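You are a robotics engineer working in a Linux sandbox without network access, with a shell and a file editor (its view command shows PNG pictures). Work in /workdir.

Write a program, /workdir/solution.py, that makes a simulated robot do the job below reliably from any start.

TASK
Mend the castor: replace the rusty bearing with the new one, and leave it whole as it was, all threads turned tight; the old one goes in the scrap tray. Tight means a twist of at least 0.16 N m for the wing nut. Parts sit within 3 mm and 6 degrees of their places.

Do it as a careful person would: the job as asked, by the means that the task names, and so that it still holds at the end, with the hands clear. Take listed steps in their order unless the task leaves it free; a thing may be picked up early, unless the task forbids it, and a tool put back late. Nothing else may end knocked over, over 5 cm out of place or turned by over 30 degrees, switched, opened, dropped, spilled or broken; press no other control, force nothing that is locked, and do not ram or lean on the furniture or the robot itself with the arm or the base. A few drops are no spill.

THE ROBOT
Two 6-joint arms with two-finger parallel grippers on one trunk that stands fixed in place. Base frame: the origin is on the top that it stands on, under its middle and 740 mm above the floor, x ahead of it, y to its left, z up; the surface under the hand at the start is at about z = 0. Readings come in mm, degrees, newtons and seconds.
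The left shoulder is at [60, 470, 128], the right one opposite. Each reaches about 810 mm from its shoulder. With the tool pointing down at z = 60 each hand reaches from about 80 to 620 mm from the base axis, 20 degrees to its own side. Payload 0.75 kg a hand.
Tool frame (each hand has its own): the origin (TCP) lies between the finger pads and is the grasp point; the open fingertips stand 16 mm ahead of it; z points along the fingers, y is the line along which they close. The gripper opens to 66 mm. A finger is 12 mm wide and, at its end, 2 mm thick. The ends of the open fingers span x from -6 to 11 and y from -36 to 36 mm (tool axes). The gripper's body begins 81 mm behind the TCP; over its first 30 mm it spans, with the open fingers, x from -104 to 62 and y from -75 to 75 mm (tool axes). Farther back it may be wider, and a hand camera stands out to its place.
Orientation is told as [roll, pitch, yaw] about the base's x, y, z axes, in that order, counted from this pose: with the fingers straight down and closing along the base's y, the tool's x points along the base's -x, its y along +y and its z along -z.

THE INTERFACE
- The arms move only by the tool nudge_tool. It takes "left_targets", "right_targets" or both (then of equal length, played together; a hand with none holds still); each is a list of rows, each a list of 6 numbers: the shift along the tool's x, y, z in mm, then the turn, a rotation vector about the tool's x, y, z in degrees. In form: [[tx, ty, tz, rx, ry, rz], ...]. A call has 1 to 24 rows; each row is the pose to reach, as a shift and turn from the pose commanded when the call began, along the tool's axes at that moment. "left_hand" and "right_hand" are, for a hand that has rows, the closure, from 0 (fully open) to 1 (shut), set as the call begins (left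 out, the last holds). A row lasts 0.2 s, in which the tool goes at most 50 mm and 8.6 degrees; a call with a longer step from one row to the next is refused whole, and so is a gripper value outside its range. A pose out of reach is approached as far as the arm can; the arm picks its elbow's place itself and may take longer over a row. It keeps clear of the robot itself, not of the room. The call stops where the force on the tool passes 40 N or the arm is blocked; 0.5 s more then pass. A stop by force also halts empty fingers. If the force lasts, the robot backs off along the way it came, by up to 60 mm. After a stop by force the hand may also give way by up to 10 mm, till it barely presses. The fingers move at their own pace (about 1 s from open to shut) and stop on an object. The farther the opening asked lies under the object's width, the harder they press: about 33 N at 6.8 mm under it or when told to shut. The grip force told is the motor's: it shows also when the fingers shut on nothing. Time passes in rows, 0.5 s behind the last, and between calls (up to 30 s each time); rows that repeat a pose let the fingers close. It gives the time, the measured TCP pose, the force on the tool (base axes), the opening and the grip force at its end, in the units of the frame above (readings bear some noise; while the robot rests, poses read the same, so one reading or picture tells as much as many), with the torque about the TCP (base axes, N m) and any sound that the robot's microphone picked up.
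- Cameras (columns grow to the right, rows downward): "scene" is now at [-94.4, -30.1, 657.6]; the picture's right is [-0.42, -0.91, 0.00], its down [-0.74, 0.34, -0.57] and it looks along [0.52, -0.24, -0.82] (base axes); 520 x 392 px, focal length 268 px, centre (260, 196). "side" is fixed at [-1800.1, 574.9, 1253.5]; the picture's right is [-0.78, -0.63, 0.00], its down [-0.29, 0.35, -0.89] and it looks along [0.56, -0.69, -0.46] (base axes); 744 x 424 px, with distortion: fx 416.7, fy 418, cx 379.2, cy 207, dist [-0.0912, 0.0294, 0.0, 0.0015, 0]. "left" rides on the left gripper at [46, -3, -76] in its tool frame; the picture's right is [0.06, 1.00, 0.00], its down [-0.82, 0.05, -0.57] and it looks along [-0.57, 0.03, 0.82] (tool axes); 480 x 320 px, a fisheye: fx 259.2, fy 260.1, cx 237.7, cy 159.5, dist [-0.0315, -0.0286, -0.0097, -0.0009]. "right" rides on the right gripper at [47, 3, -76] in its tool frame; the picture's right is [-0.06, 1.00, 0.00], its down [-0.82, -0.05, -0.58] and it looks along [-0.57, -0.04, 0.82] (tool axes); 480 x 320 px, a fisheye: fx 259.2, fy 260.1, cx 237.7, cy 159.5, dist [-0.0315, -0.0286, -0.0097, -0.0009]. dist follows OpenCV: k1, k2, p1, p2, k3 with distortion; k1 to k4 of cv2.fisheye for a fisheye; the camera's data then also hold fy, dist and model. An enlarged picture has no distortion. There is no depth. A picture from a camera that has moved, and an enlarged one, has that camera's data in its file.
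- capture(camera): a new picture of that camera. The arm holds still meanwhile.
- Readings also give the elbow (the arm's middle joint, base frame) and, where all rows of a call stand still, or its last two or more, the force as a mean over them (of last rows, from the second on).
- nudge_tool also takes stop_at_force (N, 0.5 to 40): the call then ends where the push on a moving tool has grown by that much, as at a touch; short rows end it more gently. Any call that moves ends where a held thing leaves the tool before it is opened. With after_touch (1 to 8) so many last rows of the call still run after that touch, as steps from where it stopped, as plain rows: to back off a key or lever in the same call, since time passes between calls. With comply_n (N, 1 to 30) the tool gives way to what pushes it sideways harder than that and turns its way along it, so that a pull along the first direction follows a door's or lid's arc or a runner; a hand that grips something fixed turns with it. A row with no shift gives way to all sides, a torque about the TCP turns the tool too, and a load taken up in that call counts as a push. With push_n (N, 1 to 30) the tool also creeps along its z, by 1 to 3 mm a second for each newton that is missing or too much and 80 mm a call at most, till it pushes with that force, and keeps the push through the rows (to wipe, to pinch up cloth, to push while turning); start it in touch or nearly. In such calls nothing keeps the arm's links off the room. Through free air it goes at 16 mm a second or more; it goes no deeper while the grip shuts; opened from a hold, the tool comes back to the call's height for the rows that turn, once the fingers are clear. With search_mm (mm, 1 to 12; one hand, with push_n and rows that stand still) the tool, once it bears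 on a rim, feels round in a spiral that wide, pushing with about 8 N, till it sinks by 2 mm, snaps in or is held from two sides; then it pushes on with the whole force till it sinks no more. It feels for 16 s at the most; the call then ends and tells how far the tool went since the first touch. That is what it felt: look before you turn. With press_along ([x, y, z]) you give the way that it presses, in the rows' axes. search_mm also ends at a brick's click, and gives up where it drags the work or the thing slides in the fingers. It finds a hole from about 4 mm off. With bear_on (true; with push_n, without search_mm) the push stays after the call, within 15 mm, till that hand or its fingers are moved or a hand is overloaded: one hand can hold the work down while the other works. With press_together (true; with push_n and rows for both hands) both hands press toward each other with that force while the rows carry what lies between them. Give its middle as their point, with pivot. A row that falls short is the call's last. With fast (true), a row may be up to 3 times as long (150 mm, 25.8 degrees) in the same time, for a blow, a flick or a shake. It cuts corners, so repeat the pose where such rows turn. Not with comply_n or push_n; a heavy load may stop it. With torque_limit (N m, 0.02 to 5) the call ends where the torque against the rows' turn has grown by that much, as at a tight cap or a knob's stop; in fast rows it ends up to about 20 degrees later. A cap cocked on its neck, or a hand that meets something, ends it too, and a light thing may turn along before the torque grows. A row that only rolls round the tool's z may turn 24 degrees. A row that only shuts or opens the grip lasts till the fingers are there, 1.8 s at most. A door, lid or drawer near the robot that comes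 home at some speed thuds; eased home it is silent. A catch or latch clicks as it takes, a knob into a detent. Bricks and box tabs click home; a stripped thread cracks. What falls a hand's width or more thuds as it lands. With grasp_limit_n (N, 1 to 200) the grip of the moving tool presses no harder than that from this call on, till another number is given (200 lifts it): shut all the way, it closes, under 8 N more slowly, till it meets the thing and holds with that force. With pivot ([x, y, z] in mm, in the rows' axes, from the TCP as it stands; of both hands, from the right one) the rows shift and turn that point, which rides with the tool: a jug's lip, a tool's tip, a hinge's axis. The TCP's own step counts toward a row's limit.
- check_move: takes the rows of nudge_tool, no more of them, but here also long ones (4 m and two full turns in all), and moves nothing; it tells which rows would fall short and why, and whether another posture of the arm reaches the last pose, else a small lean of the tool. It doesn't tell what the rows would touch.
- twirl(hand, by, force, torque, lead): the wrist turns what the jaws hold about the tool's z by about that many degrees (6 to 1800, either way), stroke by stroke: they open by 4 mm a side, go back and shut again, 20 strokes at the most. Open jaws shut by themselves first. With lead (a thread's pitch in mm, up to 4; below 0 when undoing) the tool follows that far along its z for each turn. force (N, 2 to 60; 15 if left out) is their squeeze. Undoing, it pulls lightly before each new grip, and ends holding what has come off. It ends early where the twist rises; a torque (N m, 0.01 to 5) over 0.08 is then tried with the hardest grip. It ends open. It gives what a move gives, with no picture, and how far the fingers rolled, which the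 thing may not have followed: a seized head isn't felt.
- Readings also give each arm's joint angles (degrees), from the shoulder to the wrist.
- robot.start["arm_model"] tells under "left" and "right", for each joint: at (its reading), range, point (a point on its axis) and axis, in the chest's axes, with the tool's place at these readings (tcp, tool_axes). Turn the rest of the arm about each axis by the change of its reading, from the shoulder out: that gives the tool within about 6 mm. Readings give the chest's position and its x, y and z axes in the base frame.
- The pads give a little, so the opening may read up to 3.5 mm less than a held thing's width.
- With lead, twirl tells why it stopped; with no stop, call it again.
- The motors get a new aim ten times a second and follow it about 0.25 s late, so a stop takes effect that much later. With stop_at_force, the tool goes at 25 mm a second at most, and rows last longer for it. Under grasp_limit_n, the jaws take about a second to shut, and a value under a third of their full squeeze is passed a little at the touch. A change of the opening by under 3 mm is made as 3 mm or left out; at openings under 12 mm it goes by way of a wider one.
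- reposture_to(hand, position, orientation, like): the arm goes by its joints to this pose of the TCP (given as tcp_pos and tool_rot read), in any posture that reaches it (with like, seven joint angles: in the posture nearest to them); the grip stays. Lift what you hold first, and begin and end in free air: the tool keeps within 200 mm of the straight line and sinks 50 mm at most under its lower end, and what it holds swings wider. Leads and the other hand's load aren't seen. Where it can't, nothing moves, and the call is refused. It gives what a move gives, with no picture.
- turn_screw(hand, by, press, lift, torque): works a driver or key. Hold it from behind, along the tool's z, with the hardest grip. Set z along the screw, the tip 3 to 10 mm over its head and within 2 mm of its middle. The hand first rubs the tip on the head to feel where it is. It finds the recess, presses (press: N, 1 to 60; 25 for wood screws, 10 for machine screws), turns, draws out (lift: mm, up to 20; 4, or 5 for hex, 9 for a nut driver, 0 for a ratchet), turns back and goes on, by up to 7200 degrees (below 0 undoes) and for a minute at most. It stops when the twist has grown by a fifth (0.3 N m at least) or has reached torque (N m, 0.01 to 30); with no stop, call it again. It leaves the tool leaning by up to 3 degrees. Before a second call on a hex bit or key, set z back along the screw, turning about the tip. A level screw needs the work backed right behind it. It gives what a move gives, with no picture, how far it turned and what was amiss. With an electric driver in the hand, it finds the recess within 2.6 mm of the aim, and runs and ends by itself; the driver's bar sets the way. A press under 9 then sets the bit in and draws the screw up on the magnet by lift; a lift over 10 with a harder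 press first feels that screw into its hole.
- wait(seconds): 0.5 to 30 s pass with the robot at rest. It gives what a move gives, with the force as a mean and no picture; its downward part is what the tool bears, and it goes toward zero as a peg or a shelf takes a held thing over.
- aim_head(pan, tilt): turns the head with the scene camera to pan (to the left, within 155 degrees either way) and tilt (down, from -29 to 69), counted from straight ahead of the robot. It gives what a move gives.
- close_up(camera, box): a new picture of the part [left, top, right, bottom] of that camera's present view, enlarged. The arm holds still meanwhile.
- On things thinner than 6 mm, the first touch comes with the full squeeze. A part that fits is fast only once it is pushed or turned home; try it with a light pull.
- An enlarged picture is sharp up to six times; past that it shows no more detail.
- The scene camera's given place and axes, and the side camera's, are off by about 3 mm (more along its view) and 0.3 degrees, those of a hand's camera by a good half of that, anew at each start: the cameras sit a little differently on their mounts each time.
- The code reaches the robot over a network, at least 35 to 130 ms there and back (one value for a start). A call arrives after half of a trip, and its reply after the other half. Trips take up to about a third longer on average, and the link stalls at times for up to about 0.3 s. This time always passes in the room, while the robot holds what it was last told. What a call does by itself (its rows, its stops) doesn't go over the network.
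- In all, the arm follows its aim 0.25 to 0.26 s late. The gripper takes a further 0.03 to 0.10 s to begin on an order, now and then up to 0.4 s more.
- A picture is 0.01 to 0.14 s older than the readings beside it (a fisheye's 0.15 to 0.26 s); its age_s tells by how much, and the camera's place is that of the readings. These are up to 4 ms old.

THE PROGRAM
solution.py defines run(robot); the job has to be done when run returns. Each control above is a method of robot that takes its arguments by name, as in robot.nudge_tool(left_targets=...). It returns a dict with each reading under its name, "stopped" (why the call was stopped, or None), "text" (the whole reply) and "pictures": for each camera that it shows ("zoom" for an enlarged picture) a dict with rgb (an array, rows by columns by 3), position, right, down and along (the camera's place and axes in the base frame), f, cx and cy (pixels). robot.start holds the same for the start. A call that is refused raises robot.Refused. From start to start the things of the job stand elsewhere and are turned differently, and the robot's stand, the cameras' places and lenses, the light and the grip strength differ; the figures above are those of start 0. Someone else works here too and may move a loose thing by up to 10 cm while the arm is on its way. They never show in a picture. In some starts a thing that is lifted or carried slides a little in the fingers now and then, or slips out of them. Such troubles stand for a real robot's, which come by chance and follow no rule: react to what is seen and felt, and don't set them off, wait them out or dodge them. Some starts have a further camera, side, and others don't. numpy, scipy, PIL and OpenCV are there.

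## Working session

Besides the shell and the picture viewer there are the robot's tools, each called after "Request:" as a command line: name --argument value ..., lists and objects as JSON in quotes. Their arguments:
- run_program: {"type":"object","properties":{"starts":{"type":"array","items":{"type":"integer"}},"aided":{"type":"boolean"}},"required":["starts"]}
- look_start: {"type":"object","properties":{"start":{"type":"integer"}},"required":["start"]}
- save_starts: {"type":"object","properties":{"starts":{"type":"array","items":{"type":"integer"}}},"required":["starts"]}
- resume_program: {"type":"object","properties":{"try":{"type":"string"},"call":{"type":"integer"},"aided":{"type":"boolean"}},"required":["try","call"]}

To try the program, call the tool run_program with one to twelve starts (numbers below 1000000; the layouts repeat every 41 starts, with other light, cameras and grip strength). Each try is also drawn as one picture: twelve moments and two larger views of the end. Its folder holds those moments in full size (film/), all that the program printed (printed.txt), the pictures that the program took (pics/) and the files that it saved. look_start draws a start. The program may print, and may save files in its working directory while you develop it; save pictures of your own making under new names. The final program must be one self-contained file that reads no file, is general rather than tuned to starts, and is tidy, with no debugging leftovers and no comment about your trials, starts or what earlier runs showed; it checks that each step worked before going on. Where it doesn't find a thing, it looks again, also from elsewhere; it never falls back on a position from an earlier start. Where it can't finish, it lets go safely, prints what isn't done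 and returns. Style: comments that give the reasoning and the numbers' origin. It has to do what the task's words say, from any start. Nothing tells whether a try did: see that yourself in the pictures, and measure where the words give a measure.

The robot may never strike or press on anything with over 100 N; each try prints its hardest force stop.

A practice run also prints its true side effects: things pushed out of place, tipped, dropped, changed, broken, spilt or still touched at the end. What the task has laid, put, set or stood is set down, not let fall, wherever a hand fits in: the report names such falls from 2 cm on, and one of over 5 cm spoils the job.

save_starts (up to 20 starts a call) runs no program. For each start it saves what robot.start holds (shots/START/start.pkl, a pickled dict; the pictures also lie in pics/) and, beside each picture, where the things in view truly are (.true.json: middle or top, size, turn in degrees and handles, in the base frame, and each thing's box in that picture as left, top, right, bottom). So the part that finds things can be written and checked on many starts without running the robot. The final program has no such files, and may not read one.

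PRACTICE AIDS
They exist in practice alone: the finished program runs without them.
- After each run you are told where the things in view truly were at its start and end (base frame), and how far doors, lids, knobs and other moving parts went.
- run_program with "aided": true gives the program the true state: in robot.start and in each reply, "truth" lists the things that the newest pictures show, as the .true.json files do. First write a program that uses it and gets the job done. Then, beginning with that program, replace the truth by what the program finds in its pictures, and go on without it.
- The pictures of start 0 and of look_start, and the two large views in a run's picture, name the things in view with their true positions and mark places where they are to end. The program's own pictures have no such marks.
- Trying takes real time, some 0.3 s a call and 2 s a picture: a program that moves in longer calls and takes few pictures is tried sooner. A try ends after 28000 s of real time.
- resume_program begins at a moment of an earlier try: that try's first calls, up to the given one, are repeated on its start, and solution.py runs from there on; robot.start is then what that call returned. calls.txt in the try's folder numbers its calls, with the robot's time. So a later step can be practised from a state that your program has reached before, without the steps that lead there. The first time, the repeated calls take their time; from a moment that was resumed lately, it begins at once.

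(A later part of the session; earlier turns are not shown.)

```bash
cd /workdir; cat src/a_core.py src/b_parts.py
```

```text
"""Mends the castor: takes it apart down to the rusty bearing, scraps that, and builds it up anew.

The head's camera tells where things lie. The arms' readings are millimetres and degrees off, so
each grip and each threading is guided by the hand's own camera: the parts' outlines are fitted
to the picture's edges, and the readings are corrected by the result. Units: mm, degrees, N.
"""
import contextlib
import itertools

import cv2
import numpy as np
from scipy import ndimage
from scipy.spatial.transform import Rotation

UP = np.array([0.0, 0.0, 1.0])
FLAT = np.array([1.0, 1.0, 0.0])
LEVEL = np.eye(3)
DOWN = np.diag([-1.0, 1.0, -1.0])  # the tool's axes at roll = pitch = yaw = 0
norm = np.linalg.norm


class Mishap(Exception):
    """A step went otherwise than planned: look again, and try anew."""


class Impasse(Exception):
    """The job can't be finished."""


def unit(v):
    return np.asarray(v, float) / np.maximum(norm(v, axis=-1, keepdims=True), 1e-12)


def rot(x=0.0, y=0.0, z=0.0):
    """The matrix of a rotation vector in degrees."""
    return Rotation.from_rotvec([x, y, z], degrees=True).as_matrix()


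def rotvec(R):
    return Rotation.from_matrix(R).as_rotvec(degrees=True)


def bearing_of(v):
    """The compass angle of a vector about the vertical, in degrees."""
    return np.degrees(np.arctan2(v[1], v[0]))


def toward(angle):
    return rot(z=angle)[:, 0]


def circle(radius, count=12):
    return radius * np.array([toward(360 * i / count) for i in range(count)])


def wrap(angle, period=360.0):
    return (angle + period / 2) % period - period / 2


def tilt_of(axis):
    return np.degrees(np.arccos(np.clip(axis[2], -1, 1)))


def tipped(axes):
    return tilt_of(axes[:, 2]) > 7


def righting(axis):
    """The shortest rotation that makes a unit vector vertical."""
    return rot(*unit(np.cross(axis, UP)) * tilt_of(axis))


def levelled(axes, up=UP):
    """These axes, turned so that `up`, a direction told in them, is vertical."""
    return righting(axes @ up) @ axes


def tool_axes(heading, lean, spin=0.0):
    """Fingers down, their tips leaning toward `heading`; with no spin they close square to it."""
    return rot(z=heading) @ rot(y=-lean) @ DOWN @ rot(z=spin)


# ---------------------------------------------------------------------------------------------
# Pictures, and shapes fitted to their edges
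# ---------------------------------------------------------------------------------------------

class View:
    """A picture with its camera, pinhole or fisheye."""

    def __init__(self, picture, camera, mat_hue):
        self.rgb, self.camera, self.mat_hue = np.asarray(picture["rgb"]), camera, mat_hue
        self.size = np.array(self.rgb.shape[1::-1])
        self.p = np.array(picture["position"], float)
        u, _, vt = np.linalg.svd(np.array([picture[k] for k in ("right", "down", "along")]).T)
        self.R = u @ vt
        self.f = np.array([picture["f"], picture.get("fy", picture["f"])], float)
        self.c = np.array([picture["cx"], picture["cy"]]) - 0.5  # array indices are pixel centres
        self.dist = picture["dist"] if picture.get("model") == "fisheye" else None
        self.blockers = []  # shapes in the way, with their poses in the camera's frame
        self.gradients = {}

    def stretch(self, angle):
        return 1 + sum(k * angle ** (2 * i + 2) for i, k in enumerate(self.dist))

    def project(self, points):
        q = (np.asarray(points, float) - self.p) @ self.R
        if self.dist is None:
            return q[..., :2] / np.maximum(q[..., 2:], 1e-3) * self.f + self.c
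        # The fisheye's polynomial holds to 1.2 rad, which lies beyond the picture's corners.
        angle = np.minimum(np.arctan2(norm(q[..., :2], axis=-1, keepdims=True), q[..., 2:]), 1.2)
        return unit(q[..., :2]) * angle * self.stretch(angle) * self.f + self.c

    def ray(self, pixels):
        m = (np.asarray(pixels, float) - self.c) / self.f
        radius = norm(m, axis=-1, keepdims=True)
        angle = np.arctan(radius)
        if self.dist is not None:
            for _ in range(12):
                angle = np.minimum(radius / self.stretch(angle), 1.2)
        return np.concatenate([unit(m) * np.sin(angle), np.cos(angle)], -1) @ self.R.T

    def on_plane(self, pixels, z):
        ray = self.ray(pixels)
        return self.p + ray * (z - self.p[2]) / np.minimum(ray[..., 2:], -1e-3)

    def block(self, shape, p, R):
        self.blockers.append((shape, self.R.T @ (p - self.p), self.R.T @ R))

    def shows(self, points):
        pixels, sight = self.project(points), (points - self.p) @ self.R
        seen = ((pixels > 3) & (pixels < self.size - 4)).all(-1)
        if self.dist is not None:
            seen &= norm((pixels - self.c) / self.f, axis=-1) < 0.96  # the fisheye's corners are black
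        for shape, p, R in self.blockers:
            # Only the stretch of each line of sight that passes the shape needs to be followed.
            near = unit(sight[seen]) * np.minimum(norm(sight[seen], axis=1, keepdims=True), norm(p) + 35)
            seen[seen] = ~shape.hides((near - p) @ R, -R.T @ p)
        return seen

    def colour(self, points):
        """Red and blue against green, in logarithms and counted from the mat's, and log brightness.

        The first two are a hue that stays the same in shadow and under any colour cast.
        """
        image = np.log(cv2.GaussianBlur(self.rgb.astype(np.float32), (0, 0), 1.0) + 6)
        red, green, blue = np.moveaxis(sample(image, np.atleast_3d(self.project(points).T).T), -1, 0)
        colour = np.stack([red - green, blue - green, (red + green + blue) / 3], -1)
        return colour.reshape(np.shape(points)) - [*self.mat_hue, 0]

    def edge_strength(self, pixels, normals, offsets, blur):
        """For each edge point, how much of an edge along it there is at each offset across it."""
        if blur not in self.gradients:
            # The root evens out the contrast between dark and bright parts.
            image = np.sqrt(self.rgb.astype(np.float32) / 255 + 0.02)
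            image = cv2.GaussianBlur(image, (0, 0), blur)
            self.gradients[blur] = [cv2.Sobel(image, -1, dx, 1 - dx, ksize=1) * blur / 2
                                    for dx in (1, 0)]
        nx, ny = normals[:, None, :1], normals[:, None, 1:]
        across = pixels[:, None] + normals[:, None] * np.asarray(offsets)[:, None]
        along = np.concatenate([ny, -nx], -1) * 1.5 * blur
        gx, gy = (sum(sample(g, across + k * along) for k in (-1, 0, 1)) / 3
                  for g in self.gradients[blur])
        return np.maximum(norm(gx * nx + gy * ny, axis=2) - 1.5 * norm(gx * ny - gy * nx, axis=2), 0)


def sample(image, pixels):
    pixels = np.asarray(pixels, np.float32)
    return cv2.remap(image, pixels[..., 0], pixels[..., 1], cv2.INTER_LINEAR)


class Turned:
    """A solid of revolution about z; its outline runs anticlockwise in (radius, height)."""
    CELL = 0.2  # mm, of the raster that tells inside from outside
    STEP = 1.6  # mm between edge points

    def __init__(self, outline):
        self.outline = np.array(outline, float)
        self.floor = self.outline[:, 1].min() - 1
        corners = (self.outline - [0, self.floor]) / self.CELL
        corners[corners[:, 0] == 0, 0] = -10
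        raster = np.zeros(corners.max(0)[::-1].astype(int) + 5, np.uint8)
        cv2.fillPoly(raster, [np.round(corners * 16).astype(np.int32)], 1, shift=4)
        # Shrunk by a cell, so that a solid doesn't hide its own visible edges.
        self.raster = cv2.erode(raster, np.ones((3, 3), np.uint8)).astype(bool)

    def section(self, radius, height):
        rows, columns = self.raster.shape
        return self.raster[np.clip(np.round((height - self.floor) / self.CELL), 0, rows - 1).astype(int),
                           np.minimum(np.round(radius / self.CELL), columns - 1).astype(int)]

    def holds(self, points):
        return self.section(np.hypot(points[..., 0], points[..., 1]), points[..., 2])

    def corners(self):
        return np.vstack([circle(r) + z * UP for r, z in self.outline])

    def edges(self, eye):
        """Points, tangents and weights of the contours and sharp rims that face the eye."""
        sides = np.roll(self.outline, -1, 0) - self.outline
        normals = unit(sides[:, ::-1] * [1, -1])
        eye_radius, eye_angle = max(np.hypot(*eye[:2]), 1e-6), np.arctan2(eye[1], eye[0])
        for i, (r, z) in enumerate(self.outline):
            if r > 0:
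                t = np.linspace(0, 2 * np.pi, int(2 * np.pi * r / self.STEP), endpoint=False)
                before, after = (n[0] * (eye_radius * np.cos(t) - r) + n[1] * (eye[2] - z) > 0
                                 for n in (normals[i - 1], normals[i]))
                contour = (before != after) & (sides[i - 1] @ normals[i] > 0)
                keep = contour | (before & after & (normals[i - 1] @ normals[i] < 0.8))
                t = t[keep] + eye_angle
                # A rim between two visible faces is fainter and less sure than a contour.
                yield (np.c_[r * np.cos(t), r * np.sin(t), np.full(len(t), z)],
                       np.c_[-np.sin(t), np.cos(t), 0 * t], np.where(contour[keep], 1, 0.5))
            count = int(norm(sides[i]) / self.STEP + 0.5)
            if normals[i, 0] > 1e-3 and count:
                cosine = (r - normals[i, 1] * (eye[2] - z) / normals[i, 0]) / eye_radius
                line = self.outline[i] + np.outer((np.arange(count) + 0.5) / count, sides[i])
                for sign in (1, -1) if abs(cosine) < 1 else ():
                    plane = np.array([toward(np.degrees(eye_angle + sign * np.arccos(cosine))), UP])
                    yield line @ plane, np.tile(unit(sides[i]) @ plane, (count, 1)), np.ones(count)


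class Wings(Turned):
    """Two flat wings along x with that outline and thickness."""

    def __init__(self, outline, thickness):
        super().__init__(outline)
        self.half = thickness / 2

    def holds(self, points):
        return self.section(abs(points[..., 0]), points[..., 2]) & (abs(points[..., 1]) < self.half - 0.2)

    def corners(self):
        return np.array([(x * r, y * self.half, z) for r, z in self.outline for x in (-1, 1) for y in (-1, 1)])

    def edges(self, eye):
        for start, side in zip(self.outline, np.diff(self.outline, axis=0)):
            count = int(norm(side) / self.STEP + 1)
            line = start + np.outer((np.arange(count) + 0.5) / count, side)
            for plane in (np.array([[1.0, 0, 0], UP]), np.array([[-1.0, 0, 0], UP])):
                for y in (-self.half, self.half):
                    yield (line @ plane + [0, y, 0], np.tile(unit(side) @ plane, (count, 1)),
                           np.full(count, 0.7))


class Box:
    """A block between two corners, perhaps with another one as a hollow in it."""

    def __init__(self, low, high, hollow=None):
        self.low, self.high, self.hollow = np.array(low, float), np.array(high, float), hollow

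    def holds(self, points, skin=0.3):
        inside = ((points > self.low + skin) & (points < self.high - skin)).all(-1)
        return inside & ~self.hollow.holds(points, -skin) if self.hollow else inside

    def edges(self, eye):
        """The level edges, short of the corners, which may be rounded."""
        for axis, across in ((0, 1), (1, 0)):
            along = np.arange(self.low[axis] + 7, self.high[axis] - 7, 4.0)
            for side, level in itertools.product((self.low, self.high), repeat=2):
                points = np.outer(along, LEVEL[axis]) + side[across] * LEVEL[across] + level[2] * UP
                yield points, np.tile(LEVEL[axis], (len(along), 1)), np.ones(len(along))
        if self.hollow:
            yield from self.hollow.edges(eye)


class Shape:
    """Solids, each with its offset from the shape's origin."""
    STRIDES = np.r_[np.arange(0.5, 10, 0.5), np.arange(10, 120, 1.2)]  # mm along a line of sight

    def __init__(self, solids=(), placed=()):
        self.solids = [(solid, np.zeros(3)) for solid in solids] + list(placed)

    def hides(self, points, eye):
        sight = points[:, None] + unit(eye - points)[:, None] * self.STRIDES[:, None]
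        return np.any([solid.holds(sight - at).any(1) for solid, at in self.solids], 0)

    def edges(self, eye):
        pieces = [(points + at, tangents, weights) for solid, at in self.solids
                  for points, tangents, weights in solid.edges(eye - at)]
        points, tangents, weights = map(np.concatenate, zip(*pieces))
        seen = ~self.hides(points, eye)
        return points[seen], tangents[seen], weights[seen]


class Fit:
    """The pose (p, R) at which a shape's edges lie best on a picture's, near a first guess.

    `play` (mm) and `turn` (degrees, about `pivot`) tell how unsure that guess is along the
    base's axes. `quality` is the share of the visible edges that the picture bears out.
    """
    # A shape in its true pose has some 0.7 to 0.9, since steel mirrors the mat and so loses
    # edges; chance gives up to about 0.45.
    GOOD, FAIR = 0.65, 0.52

    def __init__(self, view, shape, p, R, play, turn, pivot=(0, 0, 0)):
        self.view, self.shape, self.pivot = view, shape, np.array(pivot, float)
        self.p, self.R, self.moved, self.quality = np.array(p, float), R, np.zeros(6), 0.0
        self.prior = np.r_[np.broadcast_to(play, 3), np.broadcast_to(turn, 3)] + 1e-4
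        spread, random = np.diag(self.prior), np.random.default_rng(0)
        for blur in (2.0, 1.4):
            if not self.linearise():
                return
            self.search(spread, blur, random)
            # What is left to find afterwards: half the first guess's spread, or some 3 pixels.
            known = np.diag(4 / self.prior ** 2) + self.J.T @ self.J / len(self.J) / 9
            spread = np.linalg.cholesky(np.linalg.inv(known))
        for reach in (4.0, 3.0, 2.5, 2.5):
            if not self.linearise():
                return
            self.refine(reach)

    def linearise(self):
        """Project the edges; J tells how far each moves across itself per mm and degree."""
        view = self.view
        points, tangents, weights = self.shape.edges(self.R.T @ (view.p - self.p))
        points, tangents = points @ self.R.T + self.p, tangents @ self.R.T
        seen = view.shows(points)
        points, tangents, self.weights = points[seen], tangents[seen], weights[seen]
        self.pixels = view.project(points)
        self.normals = unit(view.project(points + 0.05 * tangents) - self.pixels)[:, ::-1] * [-1, 1]
        shift = np.stack([((view.project(points + 0.05 * axis) - self.pixels) * self.normals).sum(1)
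                          for axis in np.eye(3)], 1) / 0.05
        self.J = np.c_[shift, np.radians(np.cross(points - self.p - self.R @ self.pivot, shift))]
        return len(points) >= 20

    def step(self, change):
        pivot = self.p + self.R @ self.pivot
        self.R = rot(*change[3:]) @ self.R
        self.p = pivot + change[:3] - self.R @ self.pivot
        self.moved += change

    def search(self, spread, blur, random):
        """Try random poses in ever smaller clouds round the best ones."""
        reach = int(np.clip(3 * norm(self.J @ spread, axis=1).max() + 4, 6, 90))
        strength = self.view.edge_strength(self.pixels, self.normals,
                                           np.arange(-reach, reach + 0.1, 0.5), blur)
        strength /= strength + 0.015  # about the picture's grain: any clear edge counts alike
        strength -= 0.7 * ndimage.uniform_filter1d(strength, 41, axis=1, mode="nearest")  # clutter
        strength *= self.weights[:, None] / self.weights.sum()
        best = np.zeros((1, 6))
        for scale, count in ((1, 5000), (0.4, 2500), (0.2, 1500), (0.08, 1000)):
            cloud = random.normal(size=(count, 6)) @ spread.T * scale
            tried = np.vstack([best, best[random.integers(len(best), size=count)] + cloud])
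            cells = np.clip(np.round((tried @ self.J.T + reach) * 2), 0, 4 * reach).astype(int)
            score = strength[np.arange(len(strength)), cells].sum(1)
            score -= 0.004 * (((self.moved + tried) / self.prior) ** 2).sum(1)
            best = tried[np.argsort(-score)[:max(3, int(60 * scale))]]
        self.step(best[0])

    def refine(self, reach):
        """Pull each point to the nearest clear edge within `reach` pixels, by robust least squares."""
        offsets = np.arange(-reach - 0.5, reach + 0.6, 0.5)
        strength = self.view.edge_strength(self.pixels, self.normals, offsets, 1.0)
        middle = strength[:, 1:-1]
        appeal = middle / (middle + 0.02) * np.exp(-0.85 * (offsets[1:-1] / reach) ** 2)
        appeal *= (middle >= strength[:, :-2]) & (middle > strength[:, 2:])
        peak = appeal.argmax(1) + 1
        a, b, c = (strength[np.arange(len(peak)), peak + k] for k in (-1, 0, 1))
        clear = np.clip(b / 0.012 - 0.25, 0, 1) * (appeal.max(1) > 0)
        miss = np.where(clear > 0, offsets[peak] + 0.25 * (a - c) / np.minimum(a - 2 * b + c, -1e-9), 0)
        change = np.zeros(6)
        for _ in range(5):
            # Neighbouring points err alike, so all together count as 60 at most.
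            w = self.weights * clear * min(1, 60 / len(miss)) / (1 + ((miss - self.J @ change) / 0.9) ** 2) ** 2
            change = np.linalg.solve(self.J.T @ (self.J * w[:, None]) + np.diag(self.prior ** -2),
                                     self.J.T @ (w * miss) - self.moved / self.prior ** 2)
        self.step(change)
        self.borne_out = (clear > 0.3) & (abs(miss - self.J @ change) < 1.5)
        self.quality = self.weights @ self.borne_out / self.weights.sum()


def find_pose(view, shape, p, R, play, turn, pivot=(0, 0, 0)):
    """A Fit; where the first guess proves too far off, one from a wider search or from guesses round it."""
    best = Fit(view, shape, p, R, play, turn, pivot)
    tries = [(p, wider, Fit.GOOD) for wider in (2, 4)]
    tries += [(p + view.R @ aside * play, 1.5, Fit.FAIR + 0.04) for aside in np.vstack([circle(3, 6), circle(6, 12)])]
    for start, wider, enough in tries:
        if best.quality < enough:
            rough = Fit(view, shape, start, R, np.multiply(play, wider), np.multiply(turn, wider ** 0.7), pivot)
            fine = Fit(view, shape, rough.p, rough.R, play, turn, pivot)
            best = fine if fine.quality > best.quality + 0.05 else best
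    return best


# ---------------------------------------------------------------------------------------------
# The hand, the castor and its parts. Sizes are the gripper's data, or read off the pictures.
# ---------------------------------------------------------------------------------------------

TIP = np.array([3.7, 0.0, 15.0])  # the middle between the fingertips, in the tool frame
OPEN = 66.0


class Fingers:
    """The two V-shaped fingers at some opening, in the tool frame."""

    def __init__(self, gap):
        self.half = gap / 2

    @staticmethod
    def section(back):
        """So far behind the tips: half the width, and the inner and outer face beyond the gap."""
        return 5.5 + 0.38 * back, 0.1 * back - 0.7, 2 + 0.42 * back

    def holds(self, points):
        back, out = TIP[2] + 0.5 - points[..., 2], abs(points[..., 1]) - self.half
        width, inner, outer = self.section(back)
        return (back > 0) & (back < 70) & (abs(points[..., 0] - TIP[0]) < width) & (out > inner) & (out < outer)

    def edges(self, _eye):
        """The three edges of each tip that the hand's camera sees against the background."""
        lines = ((-1.2, -0.2, [9.9, 0, 0]), (-1.2, -0.2, [-11.3, 3.1, -30]), (8.7, 1.3, [3.4, 8.5, -18]))
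        points, tangents = zip(*((([x, self.half + y, TIP[2]] + np.multiply(way, t)) * side, unit(way) * side)
                                 for x, y, way in lines for t in np.linspace(0.08, 0.92, 12)
                                 for side in ([1, 1, 1], [1, -1, 1])))
        return np.array(points), np.array(tangents), np.ones(len(points))

    def hull(self):
        return np.array([[TIP[0] + x * width, side * (self.half + y), TIP[2] - back, 0]
                         for back in (0, 4, 9, 16, 25, 36, 50, 65, 80)
                         for width, *faces in [self.section(back)]
                         for x, y, side in itertools.product((-1, 0, 1), faces, (-1, 1))])


# Balls (x, y, z, radius) that outline the gripper: its rail, the bracket, the camera, the motor.
BODY = np.array([*itertools.product((-30, 0, 30), np.linspace(-75, 75, 9), (-81, -111), [0]),
                 *itertools.product((-104, -80, -55), (-25, 0, 25), (-100, -145), [0]),
                 (50, 0, -80, 18), (50, 0, -110, 18), (0, 0, -150, 40), (0, 0, -200, 40)])

# Hues as View.colour gives them. Dark plastic has the hue of steel, at a third of its brightness.
HUES = {"mat": (0, 0), "blue": (0, 0.45), "orange": (0.85, -0.55), "red": (1.3, 0), "gold": (0.42, -0.6),
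        "rust": (0.72, -0.12), "grey": (0.2, 0.12)}


def hue_is(colour, name):
    """Whether that is the nearest of the known hues."""
    nearest = norm(colour[..., None, :2] - np.array(list(HUES.values())), axis=-1).argmin(-1)
    return nearest == list(HUES).index(name)


def ring(outer, height, bore=7.1, mouth=7.5):
    return Turned([(bore, 0), (outer, 0), (outer, height), (mouth, height)])


class Part:
    """A loose part; heights count from its foot.

    seat: the foot's height on the castor; width: between the fingers; hold: the height of the
    fingertips on it, above any wider part below; squeeze: the grip, gentle on rubber and plastic;
    rests: the tilts about its x at which it can lie still, and look otherwise than upright.
    """

    def __init__(self, name, solids, hue, seat, width, hold, squeeze=200, rests=(90,)):
        self.name, self.solids, self.shape, self.hue = name, solids, Shape(solids), hue
        self.seat, self.width, self.hold, self.squeeze, self.rests = seat, width, hold, squeeze, rests
        outlines = np.vstack([solid.outline for solid in solids])
        self.radius, self.height = outlines.max(0)
        self.middle = UP * self.height / 2
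        body = solids[0].outline
        self.waist = UP * body[body[:, 0] == body[:, 0].max(), 1].mean()
        self.corners = np.vstack([solid.corners() for solid in solids])
        self.winged = len(solids) > 1

    def span(self, axes, closing):
        """The gap of fingers that close along that line. A ring that has tipped over is gripped where it is widest."""
        if abs(closing @ axes[:, 2]) > 0.7:
            return self.solids[0].outline[:, 1].max()
        return 2 * self.radius if tipped(axes) and not self.winged else self.width


OLD = Part("rusty bearing", [ring(26, 9)], "rust", seat=128, width=52, hold=2.5)
NEW = Part("new bearing", [ring(26, 9)], "gold", seat=128, width=52, hold=2.5)
RACE = Part("top race", [ring(28, 7.8)], "grey", seat=137, width=56, hold=1.5)
COVER = Part("dust cover", [Turned([(7, 0), (29, 0), (29, 6.9), (27.5, 8), (14, 12), (7.5, 11.8)])],
             "grey", seat=145, width=58, hold=2.0, squeeze=32, rests=(90, 180))
SLEEVE = Part("steel sleeve", [ring(11, 30)], "grey", seat=157, width=22, hold=14.0)
BUMPER = Part("red bumper", [Turned([(12.5, 0), (25.5, 0), (27.3, 0.5), (28.5, 1.8), (29, 3.5), (29, 18.5),
                                     (28.5, 20.2), (27.3, 21.5), (25.5, 22), (16, 22), (12.2, 19.8)])],
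              "red", seat=157, width=58, hold=8.0, squeeze=15)
WASHER = Part("thick washer", [ring(18, 6, mouth=7.1)], "grey", seat=187, width=35, hold=0.0)
NUT = Part("wing nut", [Turned([(6.5, 0), (11.7, 0), (10, 14.5), (6.5, 14.5)]),
                        Wings([(11, 3), (20.5, 7.3), (22, 9), (25.3, 21.3), (23.3, 24), (17, 24), (10, 14.5)], 4.6)],
           "grey", seat=193.8, width=23.4, hold=6.0, squeeze=20, rests=(90, 132, 180))
KEPT = [RACE, COVER, SLEEVE, BUMPER, WASHER, NUT]  # in the order of the leaflet, from the bearing up

STEM_TOP = 212.3
THREAD_END = 204.2  # the nut's foot, where it leaves the thread
PITCH = 1.75  # M12
STEM = Turned([(0, 120), (24.5, 120), (24.3, 128), (5.95, 128), (5.95, 209.6), (4.9, STEM_TOP), (0, STEM_TOP)])
# The castor's frame has its origin on the table under the stem, and its x toward the wheel.
PLATE = Box((-54, -53, 0), (114, 53, 9))
FRAME = [Box((0, -34, 0), (68, 34, 35)), Box((-16, -17, 0), (84, 17, 110)),  # chocks, wheel
         Box((-26, -26, 0), (26, 26, 121)), Box((20, -31, 0), (52, 31, 100))]  # the fork's head, its legs
TRAY = Box((-55, -65, 0), (55, 65, 28), Box((-52, -62, 4), (52, 62, 28)))
```

```bash
cd /workdir; cat src/c_arm.py src/d_room.py
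```

```text
# ---------------------------------------------------------------------------------------------
# The arms
# ---------------------------------------------------------------------------------------------

class Link:
    """Calls the robot and remembers the newest value of every reading."""

    def __init__(self, robot):
        self.robot, self.state, self.mat_hues = robot, dict(robot.start), {}

    def __call__(self, control, **arguments):
        try:
            reply = getattr(self.robot, control)(**arguments)
        except self.robot.Refused as refusal:
            raise Mishap(f"{control} was refused: {refusal}") from None
        self.state.update(reply)
        return reply

    def picture(self, camera, box=None):
        if box is None:
            picture = self("capture", camera=camera)["pictures"][camera]
        else:
            picture = self("close_up", camera=camera, box=[float(b) for b in box])["pictures"]["zoom"]
        return View(picture, camera, self.mat_hues.get(camera, np.zeros(2)))

    def learn_hue(self, view, points):
        """Most of these points are on the mat: that gives its hue as this camera sees it."""
        view.mat_hue = view.mat_hue + np.median(view.colour(points[view.shows(points)]), 0)[:2]
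        self.mat_hues[view.camera] = view.mat_hue


class Chain:
    """An arm's kinematics, from the model that the robot gives of itself."""
    JOINTS = [0, 1, 3, 4, 5, 6]  # the third of the seven readings belongs to no joint

    def __init__(self, model, chest, chest_axes):
        frame = np.array(chest_axes, float).T
        self.rest = np.array(model["at"], float)[self.JOINTS]
        self.range = np.array(model["range"], float)[self.JOINTS]
        self.points = np.array(model["point"], float)[self.JOINTS] @ frame.T + chest
        self.axes = unit(np.array(model["axis"], float)[self.JOINTS] @ frame.T)
        self.p = frame @ model["tcp"] + chest
        u, _, vt = np.linalg.svd(frame @ np.array(model["tool_axes"]).T)
        self.R = u @ vt
        self.shoulder, elbow, wrist = self.points[[1, 2, 4]]
        self.length, self.hand = norm(elbow - self.shoulder) + norm(wrist - elbow), norm(self.p - wrist)

    def links(self, q):
        """The TCP's place and axes, and a point on each joint with its axis."""
        R, t, points, axes = LEVEL, np.zeros(3), [], []
        turns = Rotation.from_rotvec(self.axes * (q - self.rest)[:, None], degrees=True).as_matrix()
        for turn, point, axis in zip(turns, self.points, self.axes):
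            points.append(R @ point + t)
            axes.append(R @ axis)
            R, t = R @ turn, t + R @ (point - turn @ point)
        return R @ self.p + t, R @ self.R, np.array(points), np.array(axes)

    def forward(self, q):
        """The TCP's place and axes, and their change per degree of each joint."""
        p, R, points, axes = self.links(q)
        return p, R, np.vstack([np.radians(np.cross(axes, p - points)).T, axes.T])

    def inverse(self, p, R, q=None):
        if q is None:
            q = self.rest.copy()
            if R[2, 0] < -0.65:
                q[4] = -30  # to lean by over 40 degrees, the wrist bends the other way
            q[0] += self.axes[0, 2] * wrap(bearing_of(p - self.hand * R[:, 2] - self.shoulder))
            q[5] += rotvec(R @ self.forward(q)[1].T) @ self.forward(q)[2][3:, 5]
        for _ in range(30):
            at, axes, J = self.forward(q)
            step = np.linalg.solve(J.T @ J + 1e-4 * np.eye(6), J.T @ np.r_[p - at, rotvec(R @ axes.T)])
            q = q + step * min(1, 15 / max(abs(step).max(), 1e-9))
            if abs(step).max() < 0.01:
                break
        return q

    def slack(self, p, R):
        """How much farther the wrist could be from the shoulder, in mm."""
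        return self.length - norm(p - self.hand * R[:, 2] - self.shoulder)


class Arm:
    """Moves one arm. Its poses are true ones: the readings, corrected by what its camera saw."""
    PLAY = np.array([0.25, 0.58, 0.30, 0.2, 0.08, 0.2])  # degrees that friction keeps each joint behind
    NEAR = (115, 0, 365, 250)  # the part of the hand's picture that holds the fingertips and the work

    def __init__(self, link, side):
        self.link, self.side, state = link, side, link.state
        self.chain = Chain(state["arm_model"][side], np.array(state["chest position"]), state["chest axes"])
        self.lag = np.zeros(6)
        self.shift, self.skew = np.zeros(3), LEVEL  # from the pose as read to the true one
        self.errors = []  # poses, each with the shift and skew that were seen there
        self.mount = None  # from the camera's given place to its true one, in the tool frame
        self.part, self.grasp = None, None  # what is held, and its pose in the tool frame
        self.least_gap = 0.0  # any narrower, and the fingers have lost it
        self.grip_lean = 0.0  # see load_lean: what that was when the part was gripped
        self.askew = False  # whether the part had tipped over by then, or has pivoted since

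    def reading(self, name):
        return np.array(self.link.state[f"{self.side}_{name}"], float)

    def read_pose(self):
        turn = Rotation.from_euler("xyz", self.reading("tool_rot"), degrees=True)
        return self.reading("tcp_pos"), turn.as_matrix() @ DOWN

    def pose(self):
        p, R = self.read_pose()
        return p + self.shift, self.skew @ R

    def tip(self):
        p, R = self.pose()
        return p + R @ TIP

    def gap(self):
        return float(self.reading("finger_gap"))

    def load(self):
        """The pose of the part that is held."""
        p, R = self.pose()
        return p + R @ self.grasp[0], R @ self.grasp[1]

    def set_load(self, place, axes):
        p, R = self.pose()
        self.grasp = R.T @ (place - p), R.T @ axes

    def load_lean(self):
        """The lean of the hand at which the held part is upright."""
        return bearing_of(-self.grasp[1][[2, 0], 2])

    def load_side(self):
        """For a part that is held by its ends: 1 if its top points along the tool's y, else -1. For others 0."""
        return round(self.grasp[1][1, 2] / 1.4)

    def pose_for_load(self, place, heading):
        """The tool's pose that has the held part upright with its foot at this place."""
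        R = tool_axes(heading, 0)
        R = righting(R @ self.grasp[1][:, 2]) @ R
        return place - R @ self.grasp[0], R

    def joints(self):
        """The joint angles, which are read to 0.1 degree, refined by the finer reading of the pose."""
        q = self.reading("joint angles")[Chain.JOINTS]
        (p, R), (at, axes, J) = self.read_pose(), self.chain.forward(q)
        sure = 1 / np.repeat([0.15, 0.06], 3)
        A, miss = J * sure[:, None], sure * np.r_[p - at, rotvec(R @ axes.T)]
        return q + np.clip(np.linalg.solve(A.T @ A + np.eye(6) / 0.04 ** 2, A.T @ miss), -0.1, 0.1)

    def slack(self, p, R):
        return self.chain.slack(p - self.shift, self.skew.T @ R)

    def joints_for(self, p, R, slack=10):
        """The joint angles for a pose, or None if it leaves less slack: so many mm, or half as many degrees."""
        if self.slack(p, R) < slack:
            return None
        q = self.chain.inverse(p - self.shift, self.skew.T @ R)
        # Rolled by more than 117 degrees, the gripper's bracket would come against the forearm.
        spare = min(*(q - self.chain.range[:, 0]), *(self.chain.range[:, 1] - q), 117 - abs(q[5]))
        return q if spare > slack / 2 and norm(self.chain.forward(q)[0] + self.shift - p) < 1 else None

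    def heading(self, p):
        """The way that the arm points when it reaches for p."""
        return bearing_of(p - self.chain.shoulder)

    def nudge(self, rows, gap=None, **options):
        if gap is not None:
            options[f"{self.side}_hand"] = float(np.clip(1 - gap / OPEN, 0, 1))
        stopped = self.link("nudge_tool", **{f"{self.side}_targets": rows}, **options)["stopped"]
        if self.part and (self.gap() < self.least_gap or "left the tool" in (stopped or "")):
            name, self.part, self.lag = self.part.name, None, np.zeros(6)
            raise Mishap(f"the {name} has left the fingers")
        if stopped:
            self.lag = np.zeros(6)
            if not {"torque_limit", "search_mm", "stop_at_force"} & options.keys():
                raise Mishap(stopped)
        return stopped

    def drive(self, path, rest=0, **options):
        """Play a list of joint angles, one a row, each led by the play of its joints."""
        path, rows = [self.joints()] + list(path), []
        p0, R0, _ = self.chain.forward(path[0] + self.lag)
        for i in range(1, len(path)):
            trend = path[min(i + 2, len(path) - 1)] - path[max(min(i - 1, len(path) - 4), 0)]
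            self.lag += (np.sign(trend) * self.PLAY - self.lag) * np.clip((abs(trend) - 0.03) / 0.05, 0, 1)
            p, R, _ = self.chain.forward(path[i] + self.lag)
            rows.append(np.r_[R0.T @ (p - p0), rotvec(R0.T @ R)].tolist())
        if norm(rows[0][:3]) > 45 or norm(rows[0][3:]) > 7.5:  # the arm has fallen behind by nearly a row's limit
            rows.insert(0, [value / 2 for value in rows[0]])
        self.nudge(rows + rows[-1:] * rest, **options)
        self.lag = np.clip(path[-1] + self.lag - self.joints(), -self.PLAY, self.PLAY)

    @staticmethod
    def easing(distance, angle, speed):
        """Row by row, the share of a move that starts and ends softly (250 mm/s^2, 30 degrees/s)."""
        seconds = max(1.5 * distance / speed, 1.5 * angle / 30, np.sqrt(6 * distance / 250))
        count = max(int(np.ceil(seconds / 0.2)), 1)
        t = np.arange(1, count + 1) / count
        return t * t * (3 - 2 * t)

    def play(self, path, rest=0, **options):
        """Like drive, in as many calls as it takes."""
        for start in range(0, len(path), 21):
            self.drive(path[start:start + 21], rest * (start + 21 >= len(path)), **options)

    def swing(self, goal, **options):
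        """Go to these joint angles, each joint at a steady share of its way."""
        q = self.joints()
        poses = [self.chain.forward(q + (goal - q) * t) for t in np.linspace(0, 1, 7)]
        distance = 6 * max(norm(a[0] - b[0]) for a, b in zip(poses, poses[1:]))
        angle = 6 * max(norm(rotvec(a[1].T @ b[1])) for a, b in zip(poses, poses[1:]))
        self.play([q + (goal - q) * t for t in self.easing(distance, angle, 190)], **options)

    def line(self, p, R=None, speed=80, **options):
        """Go in a straight line."""
        (p0, R0), path = self.pose(), [self.joints()]
        at, axes, _ = self.chain.forward(path[0])
        turn = rotvec((R0 if R is None else R) @ R0.T)
        for t in self.easing(norm(p - p0), norm(turn), speed):
            step = at + (p - p0) * t, rot(*turn * t) @ axes
            if self.chain.slack(*step) < min(1, self.chain.slack(at, axes)):
                raise Mishap("a straight move would lead out of reach")
            path.append(self.chain.inverse(*step, path[-1]))
        self.play(path[1:], **options)

    def trim(self, p, R, **options):
        """Make up a small miss, if possible without the shoulder's joints, which move in jerks."""
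        q, (p0, R0) = self.joints(), self.pose()
        J, miss = self.chain.forward(q)[2], np.r_[p - p0, rotvec(R @ R0.T)]
        sure = 1 / np.array([0.3, 0.3, 0.5, 0.8, 0.8, 0.8])  # mm and degrees that matter alike
        choices = []
        for free, price in (([2, 3, 4, 5], 0), ([0, 2, 3, 4, 5], 1), ([1, 2, 3, 4, 5], 5), (range(6), 6)):
            A, step = J[:, free] * sure[:, None], np.zeros(6)
            step[list(free)] = np.linalg.solve(A.T @ A + np.eye(len(free)), A.T @ (sure * miss))
            choices.append((norm(sure * (J @ step - miss)) ** 2 + price, step))
        step = min(choices, key=lambda choice: choice[0])[1]
        self.drive([q + step * t for t in (0.3, 0.7, 1)], **options)

    def reach(self, p, R, within=1.0, tries=4, **options):
        """Go to a pose and make up for what the soft joints fall short."""
        for _ in range(tries):
            p0, R0 = self.pose()
            angle = norm(rotvec(R @ R0.T))
            if norm((p - p0) / within) < 1 and angle < 2:
                break
            (self.trim if norm(p - p0) < 10 and angle < 3 else self.line)(p, R, **options)

    def roll(self, angle, rise=0.0, pace=22.5, **options):
        """Turn about the tool's z, clockwise from above, by `pace` degrees a row."""
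        count = max(int(np.ceil(abs(angle) / pace)), 1)
        return self.nudge([[0, 0, -rise * i / count, 0, 0, angle * i / count] for i in range(1, count + 1)],
                          **options)

    def press(self, force, rows=8, way=-UP, **options):
        """Creep along `way` till the hand presses with this force, or back till it does no more."""
        self.nudge([[0.0] * 6] * rows, push_n=force, press_along=(way @ self.read_pose()[1]).tolist(), **options)

    def relax(self):
        """Sink to a touch. That stop unbends the arm, which would else spring aside when the fingers open."""
        self.nudge([[*(-8 * UP @ self.read_pose()[1]), 0, 0, 0]], stop_at_force=1)

    def open(self, gap=OPEN):
        self.part = None
        self.nudge([[0.0] * 6], gap)

    def take(self, part, place, axes):
        """Shut the fingers on a part in that pose; their gap tells whether they have got it."""
        self.nudge([[0.0] * 6], 0, grasp_limit_n=part.squeeze)
        # The fingers part toward their roots; their pads give by up to 3.5 mm, and rubber a little more.
        # The nut is held more lightly: there, so narrow a gap means that the hub is half squeezed out.
        parting = max(Fingers.section((self.tip() - place - axes @ part.waist) @ self.pose()[1][:, 2])[1], 0)
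        span, give = part.span(axes, self.pose()[1][:, 1]), 3.3 if part.winged else 4.5
        if not -give < self.gap() + 2 * parting - span < 2.5 + 2 * parting:
            raise Mishap(f"the fingers are {self.gap():.0f} mm apart on the {part.name}")
        self.set_load(place, axes)
        self.least_gap = span - 9
        self.part, self.askew, self.grip_lean = part, tipped(axes), self.load_lean()

    def look(self, box=NEAR):
        """A picture from the hand, with the camera's true place and the fingers marked as in the way."""
        view = self.link.picture(self.side, box)
        p, R = self.read_pose()
        view.p = p + self.shift + self.skew @ (view.p - p + R @ self.mount)
        view.R = self.skew @ view.R
        view.block(Shape([Fingers(self.gap())]), *self.pose())
        if self.part:
            self.check_load(view)
        return view

    def check_load(self, view):
        """See how the held part really sits, since it may slide in the fingers, or pivot between them."""
        part, (place, axes) = self.part, self.load()
        pinch = (part.hold + 3) * UP
        fit = find_pose(view, part.shape, place, axes, 2, 3, pinch)
        for angle in (15, -15, 30, -30, 45, -45, 60, -60):
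            if fit.quality < Fit.GOOD:
                turned = rot(*angle * self.pose()[1][:, 1]) @ axes
                rough = Fit(view, part.shape, place + (axes - turned) @ pinch, turned, 3, 6, pinch)
                fine = Fit(view, part.shape, rough.p, rough.R, 2, 3, pinch)
                fit = fine if fine.quality > max(fit.quality, Fit.FAIR) + 0.08 else fit
        view.load_seen = fit.quality > Fit.FAIR
        if view.load_seen:
            self.set_load(fit.p, fit.R)
            self.askew |= abs(self.load_lean() - self.grip_lean) > 18
        view.block(part.shape, *self.load())

    def calibrate(self):
        """Find how the camera really sits on the hand, from where it sees the fingertips."""
        view, (p, R) = self.link.picture(self.side, self.NEAR), self.read_pose()
        fit = Fit(view, Fingers(self.gap()), p, R, 2.5, 0)
        if fit.quality > 0.8:
            self.mount = R.T @ (p - fit.p)
            # The upper third of the picture lies between the fingertips and the foot of the arm.
            pixels = np.array(list(itertools.product(*np.linspace((9, 9), view.size * [0.98, 0.35], 30).T)))
            self.link.learn_hue(view, view.p + 300 * view.ray(pixels))

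    def correct(self, view, fit, place, up=UP, keep=True):
        """What was fitted is known to be at `place`, its `up` vertical: blame the difference on the readings."""
        (p, R), back = self.pose(), righting(fit.R @ up)
        self.shift, self.skew = self.shift + place + back @ (p - fit.p) - p, back @ self.skew
        view.p, view.R = place + back @ (view.p - fit.p), back @ view.R
        if keep:
            self.errors = [error for error in self.errors if norm(error[0] - p) > 25] + [(p, R, self.shift, self.skew)]

    def recall(self, p, R):
        """Expect the readings to err at this pose as they did at the most similar one."""
        if self.errors:
            self.shift, self.skew = min(self.errors, key=lambda error: norm(error[0] - p)
                                        + norm(rotvec(error[1].T @ R)))[2:]


# ---------------------------------------------------------------------------------------------
# What is known of the table
# ---------------------------------------------------------------------------------------------

class Column:
    """An obstacle that stands on the table: a rectangle grown by a radius, up to some height."""

    def __init__(self, p, top, radius=0.0, half=(0, 0), R=LEVEL):
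        self.p, self.top, self.radius, self.half, self.R = p * FLAT, top, radius, np.array(half), R

    @classmethod
    def of(cls, box, p, R):
        return cls(p + R @ (box.low + box.high) / 2, box.high[2], 0, (box.high - box.low)[:2] / 2, R)

    def distance(self, points):
        out = abs((points - self.p) @ self.R[:, :2]) - self.half
        beside = norm(np.maximum(out, 0), axis=-1) + np.minimum(out.max(-1), 0) - self.radius
        above = points[..., 2] - self.top
        return np.hypot(np.maximum(beside, 0), np.maximum(above, 0)) + np.minimum(np.maximum(beside, above), 0)

    def rim(self, margin):
        corners = np.array(list(itertools.product((-1, 1), repeat=2))) * self.half @ self.R[:, :2].T
        return (self.p + corners[:, None] + circle(self.radius + margin)).reshape(-1, 3)


class Chart:
    """A picture redrawn as a plan of the level z, between two corners."""

    def __init__(self, view, low, high, z=4.0, cell=2.5):
        self.view, self.low, self.z, self.cell = view, np.array(low[:2], float), z, cell
        x, y = np.meshgrid(np.arange(low[0], high[0], cell), np.arange(low[1], high[1], cell))
        self.points = np.dstack([x, y, np.full(x.shape, z)])
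        self.seen, self.colour = view.shows(self.points), view.colour(self.points)
        # The mat's hue varies by 0.04, and steel, which is the most like it, is 0.2 away.
        self.mat = self.seen & (norm(self.colour[..., :2], axis=-1) < 0.11)

    def covered_by(self, columns, margin=5):
        """The cells on which these columns appear from the camera."""
        mask, eye = np.zeros(self.seen.shape, np.uint8), self.view.p
        for column in columns:
            rim, top = column.rim(margin), min(column.top + margin, eye[2] - 10)
            outline = np.vstack([rim, eye + (rim - eye) * (eye[2] - self.z) / (eye[2] - top)])
            cells = np.round((outline[:, :2] - self.low) / self.cell).astype(np.int32)
            cv2.fillConvexPoly(mask, cv2.convexHull(cells), 1)
        return mask > 0

    def patches(self, mask, least):
        """The connected pieces of a mask that cover so many mm^2, the largest first."""
        labels = ndimage.label(ndimage.binary_opening(mask & self.seen))[0]
        areas = np.bincount(labels.ravel())[1:] * self.cell ** 2
        return [labels == i + 1 for i in np.argsort(-areas) if areas[i] >= least]

    def rectangle(self, patch):
        """The middle of the smallest rectangle round a patch, and the direction of its long side."""
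        middle, sides, angle = cv2.minAreaRect(self.points[patch][:, :2].astype(np.float32))
        return np.r_[middle, 0], angle + 90 * (sides[1] > sides[0])

    def distances(self, mask):
        """A function that tells how far points are from the mask, seen from above."""
        table = ndimage.distance_transform_edt(~mask) * self.cell
        return lambda points: ndimage.map_coordinates(
            table, ((points[:, :2] - self.low) / self.cell).T[::-1], order=1, mode="nearest")

    def spots(self, part, ignored):
        """Places where something of this part's size and hue lies on a plain ground, the best first."""
        known = self.seen & ~ignored
        like = ~self.mat & hue_is(self.colour, part.hue)
        if part.hue == "grey":
            # Steel that mirrors the mat is still darker or brighter than the mat round it.
            brightness = self.colour[..., 2]
            like |= self.mat & (abs(brightness - ndimage.median_filter(brightness, int(45 / self.cell))) > 0.12)
        like &= known
        size = min(part.radius, 22) / self.cell
        inner, outer = (cv2.getStructuringElement(cv2.MORPH_ELLIPSE, (2 * int(r) + 1,) * 2).astype(np.float32)
                        for r in (size + 1, part.radius / self.cell + 16 / self.cell))
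        near, around = (cv2.filter2D(like.astype(np.float32), -1, disc / disc.sum()) for disc in (inner, outer))
        score = ndimage.gaussian_filter(near - around, 4 / self.cell)
        peaks = (score == ndimage.maximum_filter(score, int(30 / self.cell))) & (score > 0.1)
        return self.points[peaks][np.argsort(-score[peaks])]


class Room:
    """Where things are, and how near a hand comes to them."""
    LOW, HIGH = (-20, -500), (620, 500)  # the part of the table that the hands reach
    TALL = 275  # large things that aren't ours may be as high as the leaflet
    # The mast of the head: its foot, with the 10 mm that the robot keeps off it, its neck, and the pole, which leans back.
    MAST = [Column(0 * UP, 55, 63), Column(0 * UP, 112, 38), Column(-60 * LEVEL[0], 600, 22, (50, 0))]

    def __init__(self):
        self.castor, self.axes = None, None  # the castor's frame
        self.tray = None  # its pose
        self.stack = {part: part.seat * UP for part in [OLD] + KEPT}  # their feet, from the castor's origin
        self.wings = 0.0  # the direction of the nut's wings, while it is on the stem
        self.lying = {}  # parts and their poses
        self.to_bulk, self.to_clutter = None, None  # distances to large strange things, and to all but bare mat

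    def stem_shape(self, without=None):
        """The stem with the rings on it. The nut isn't round, and is dealt with by itself."""
        return Shape([STEM], [(solid, at) for part, at in self.stack.items() if part not in (NUT, without)
                              for solid in part.solids])

    def castor_columns(self):
        return ([Column.of(box, self.castor, self.axes) for box in FRAME]
                + [Column(self.castor, 128, 25), Column(self.castor, STEM_TOP, 8)]
                + [Column(self.castor, at[2] + part.height, part.radius + 1) for part, at in self.stack.items()])

    def grounds(self):
        """The outlines of the plate and the tray, on which a part could come to lie."""
        return [Column.of(PLATE, self.castor, self.axes)] + ([Column.of(TRAY, *self.tray)] if self.tray else [])

    def tray_walls(self):
        (p, R), (x, y, top) = self.tray, TRAY.high
        return [Column(p + R @ [a * (x - 2), b * (y - 2), 0], top, 2, (abs(b) * x, abs(a) * y), R)
                for a, b in ((1, 0), (-1, 0), (0, 1), (0, -1))]

    def columns(self, without=None, plate=True):
        return (self.castor_columns() + [Column.of(PLATE, self.castor, self.axes)] * plate
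                + (self.tray_walls() if self.tray else [])
                + [self.column_of(part) for part in self.lying if part is not without])

    def column_of(self, part):
        p, R = self.lying[part]
        middle, hull = p + R @ part.middle, p + part.corners @ R.T
        return Column(middle, hull[:, 2].max(), norm((hull - middle) * FLAT, axis=1).max())

    def spare(self, places, part):
        """How far these places are from anything that would stop the part sliding there from where it lies."""
        floor, places = self.floor(self.column_of(part).p), np.atleast_2d(places) * FLAT
        return np.min([self.to_bulk(places)] + [column.distance(places) for column in self.columns(without=part) + self.MAST
                                                if column.top > floor + 1], 0)

    def taken(self, place):
        """Whether a known part lies there; the race and the cover could pass for each other."""
        return any(norm((p + R @ part.middle - place) * FLAT) < 0.8 * part.radius for part, (p, R) in self.lying.items())

    def in_tray(self, place):
        return bool(self.tray) and TRAY.hollow.holds((place * FLAT - self.tray[0]) @ self.tray[1] + 9 * UP)

    def floor(self, place):
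        if self.in_tray(place):
            return TRAY.hollow.low[2]
        return PLATE.high[2] * PLATE.holds((place * FLAT - self.castor) @ self.axes + UP)

    def resting(self, part, place, axes):
        """Where a part's foot is, when it lies in this attitude with its middle over a place."""
        p = (place - axes @ part.middle) * FLAT
        corners = p + part.corners @ axes.T
        lowest = corners[:, 2].min()
        return p + (self.floor(corners[corners[:, 2] < lowest + 1].mean(0)) - lowest) * UP

    def clearance(self, p, R, gap, columns, load=()):
        """The least room round a hand in this pose, less a margin that grows away from its fingertips."""
        balls = np.vstack([BODY, Fingers(gap).hull(), np.c_[np.reshape(load, (-1, 3)), np.zeros(len(load))]])
        points = p + balls[:, :3] @ R.T
        room = np.min([column.distance(points) for column in columns + self.MAST], 0)
        room = np.minimum(room, np.hypot(self.to_bulk(points), np.maximum(points[:, 2] - self.TALL, 0)))
        room[:len(BODY)] = np.minimum(room, points[:, 2])[:len(BODY)]
        # The hand's attitude is sure to some 3 degrees: a twentieth of the lever. To be inside a wall,
        # however thin, counts for more than to eat into that margin.
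        return (np.minimum(room, 3 * room) - balls[:, 3] - 0.05 * norm(balls[:, :3] - TIP, axis=1)).min()

    def arm_clearance(self, arm, q, gap, columns):
        """The same for these joint angles, with the forearm and whatever the hand holds."""
        p, R, joints, _ = arm.chain.links(q)
        load = arm.grasp[0] + arm.part.corners @ arm.grasp[1].T if arm.part else ()
        forearm = np.linspace(joints[2], joints[4], 10)
        return min(self.clearance(p + arm.shift, arm.skew @ R, gap, columns, load),
                   min(column.distance(forearm).min() for column in columns) - 45)
```

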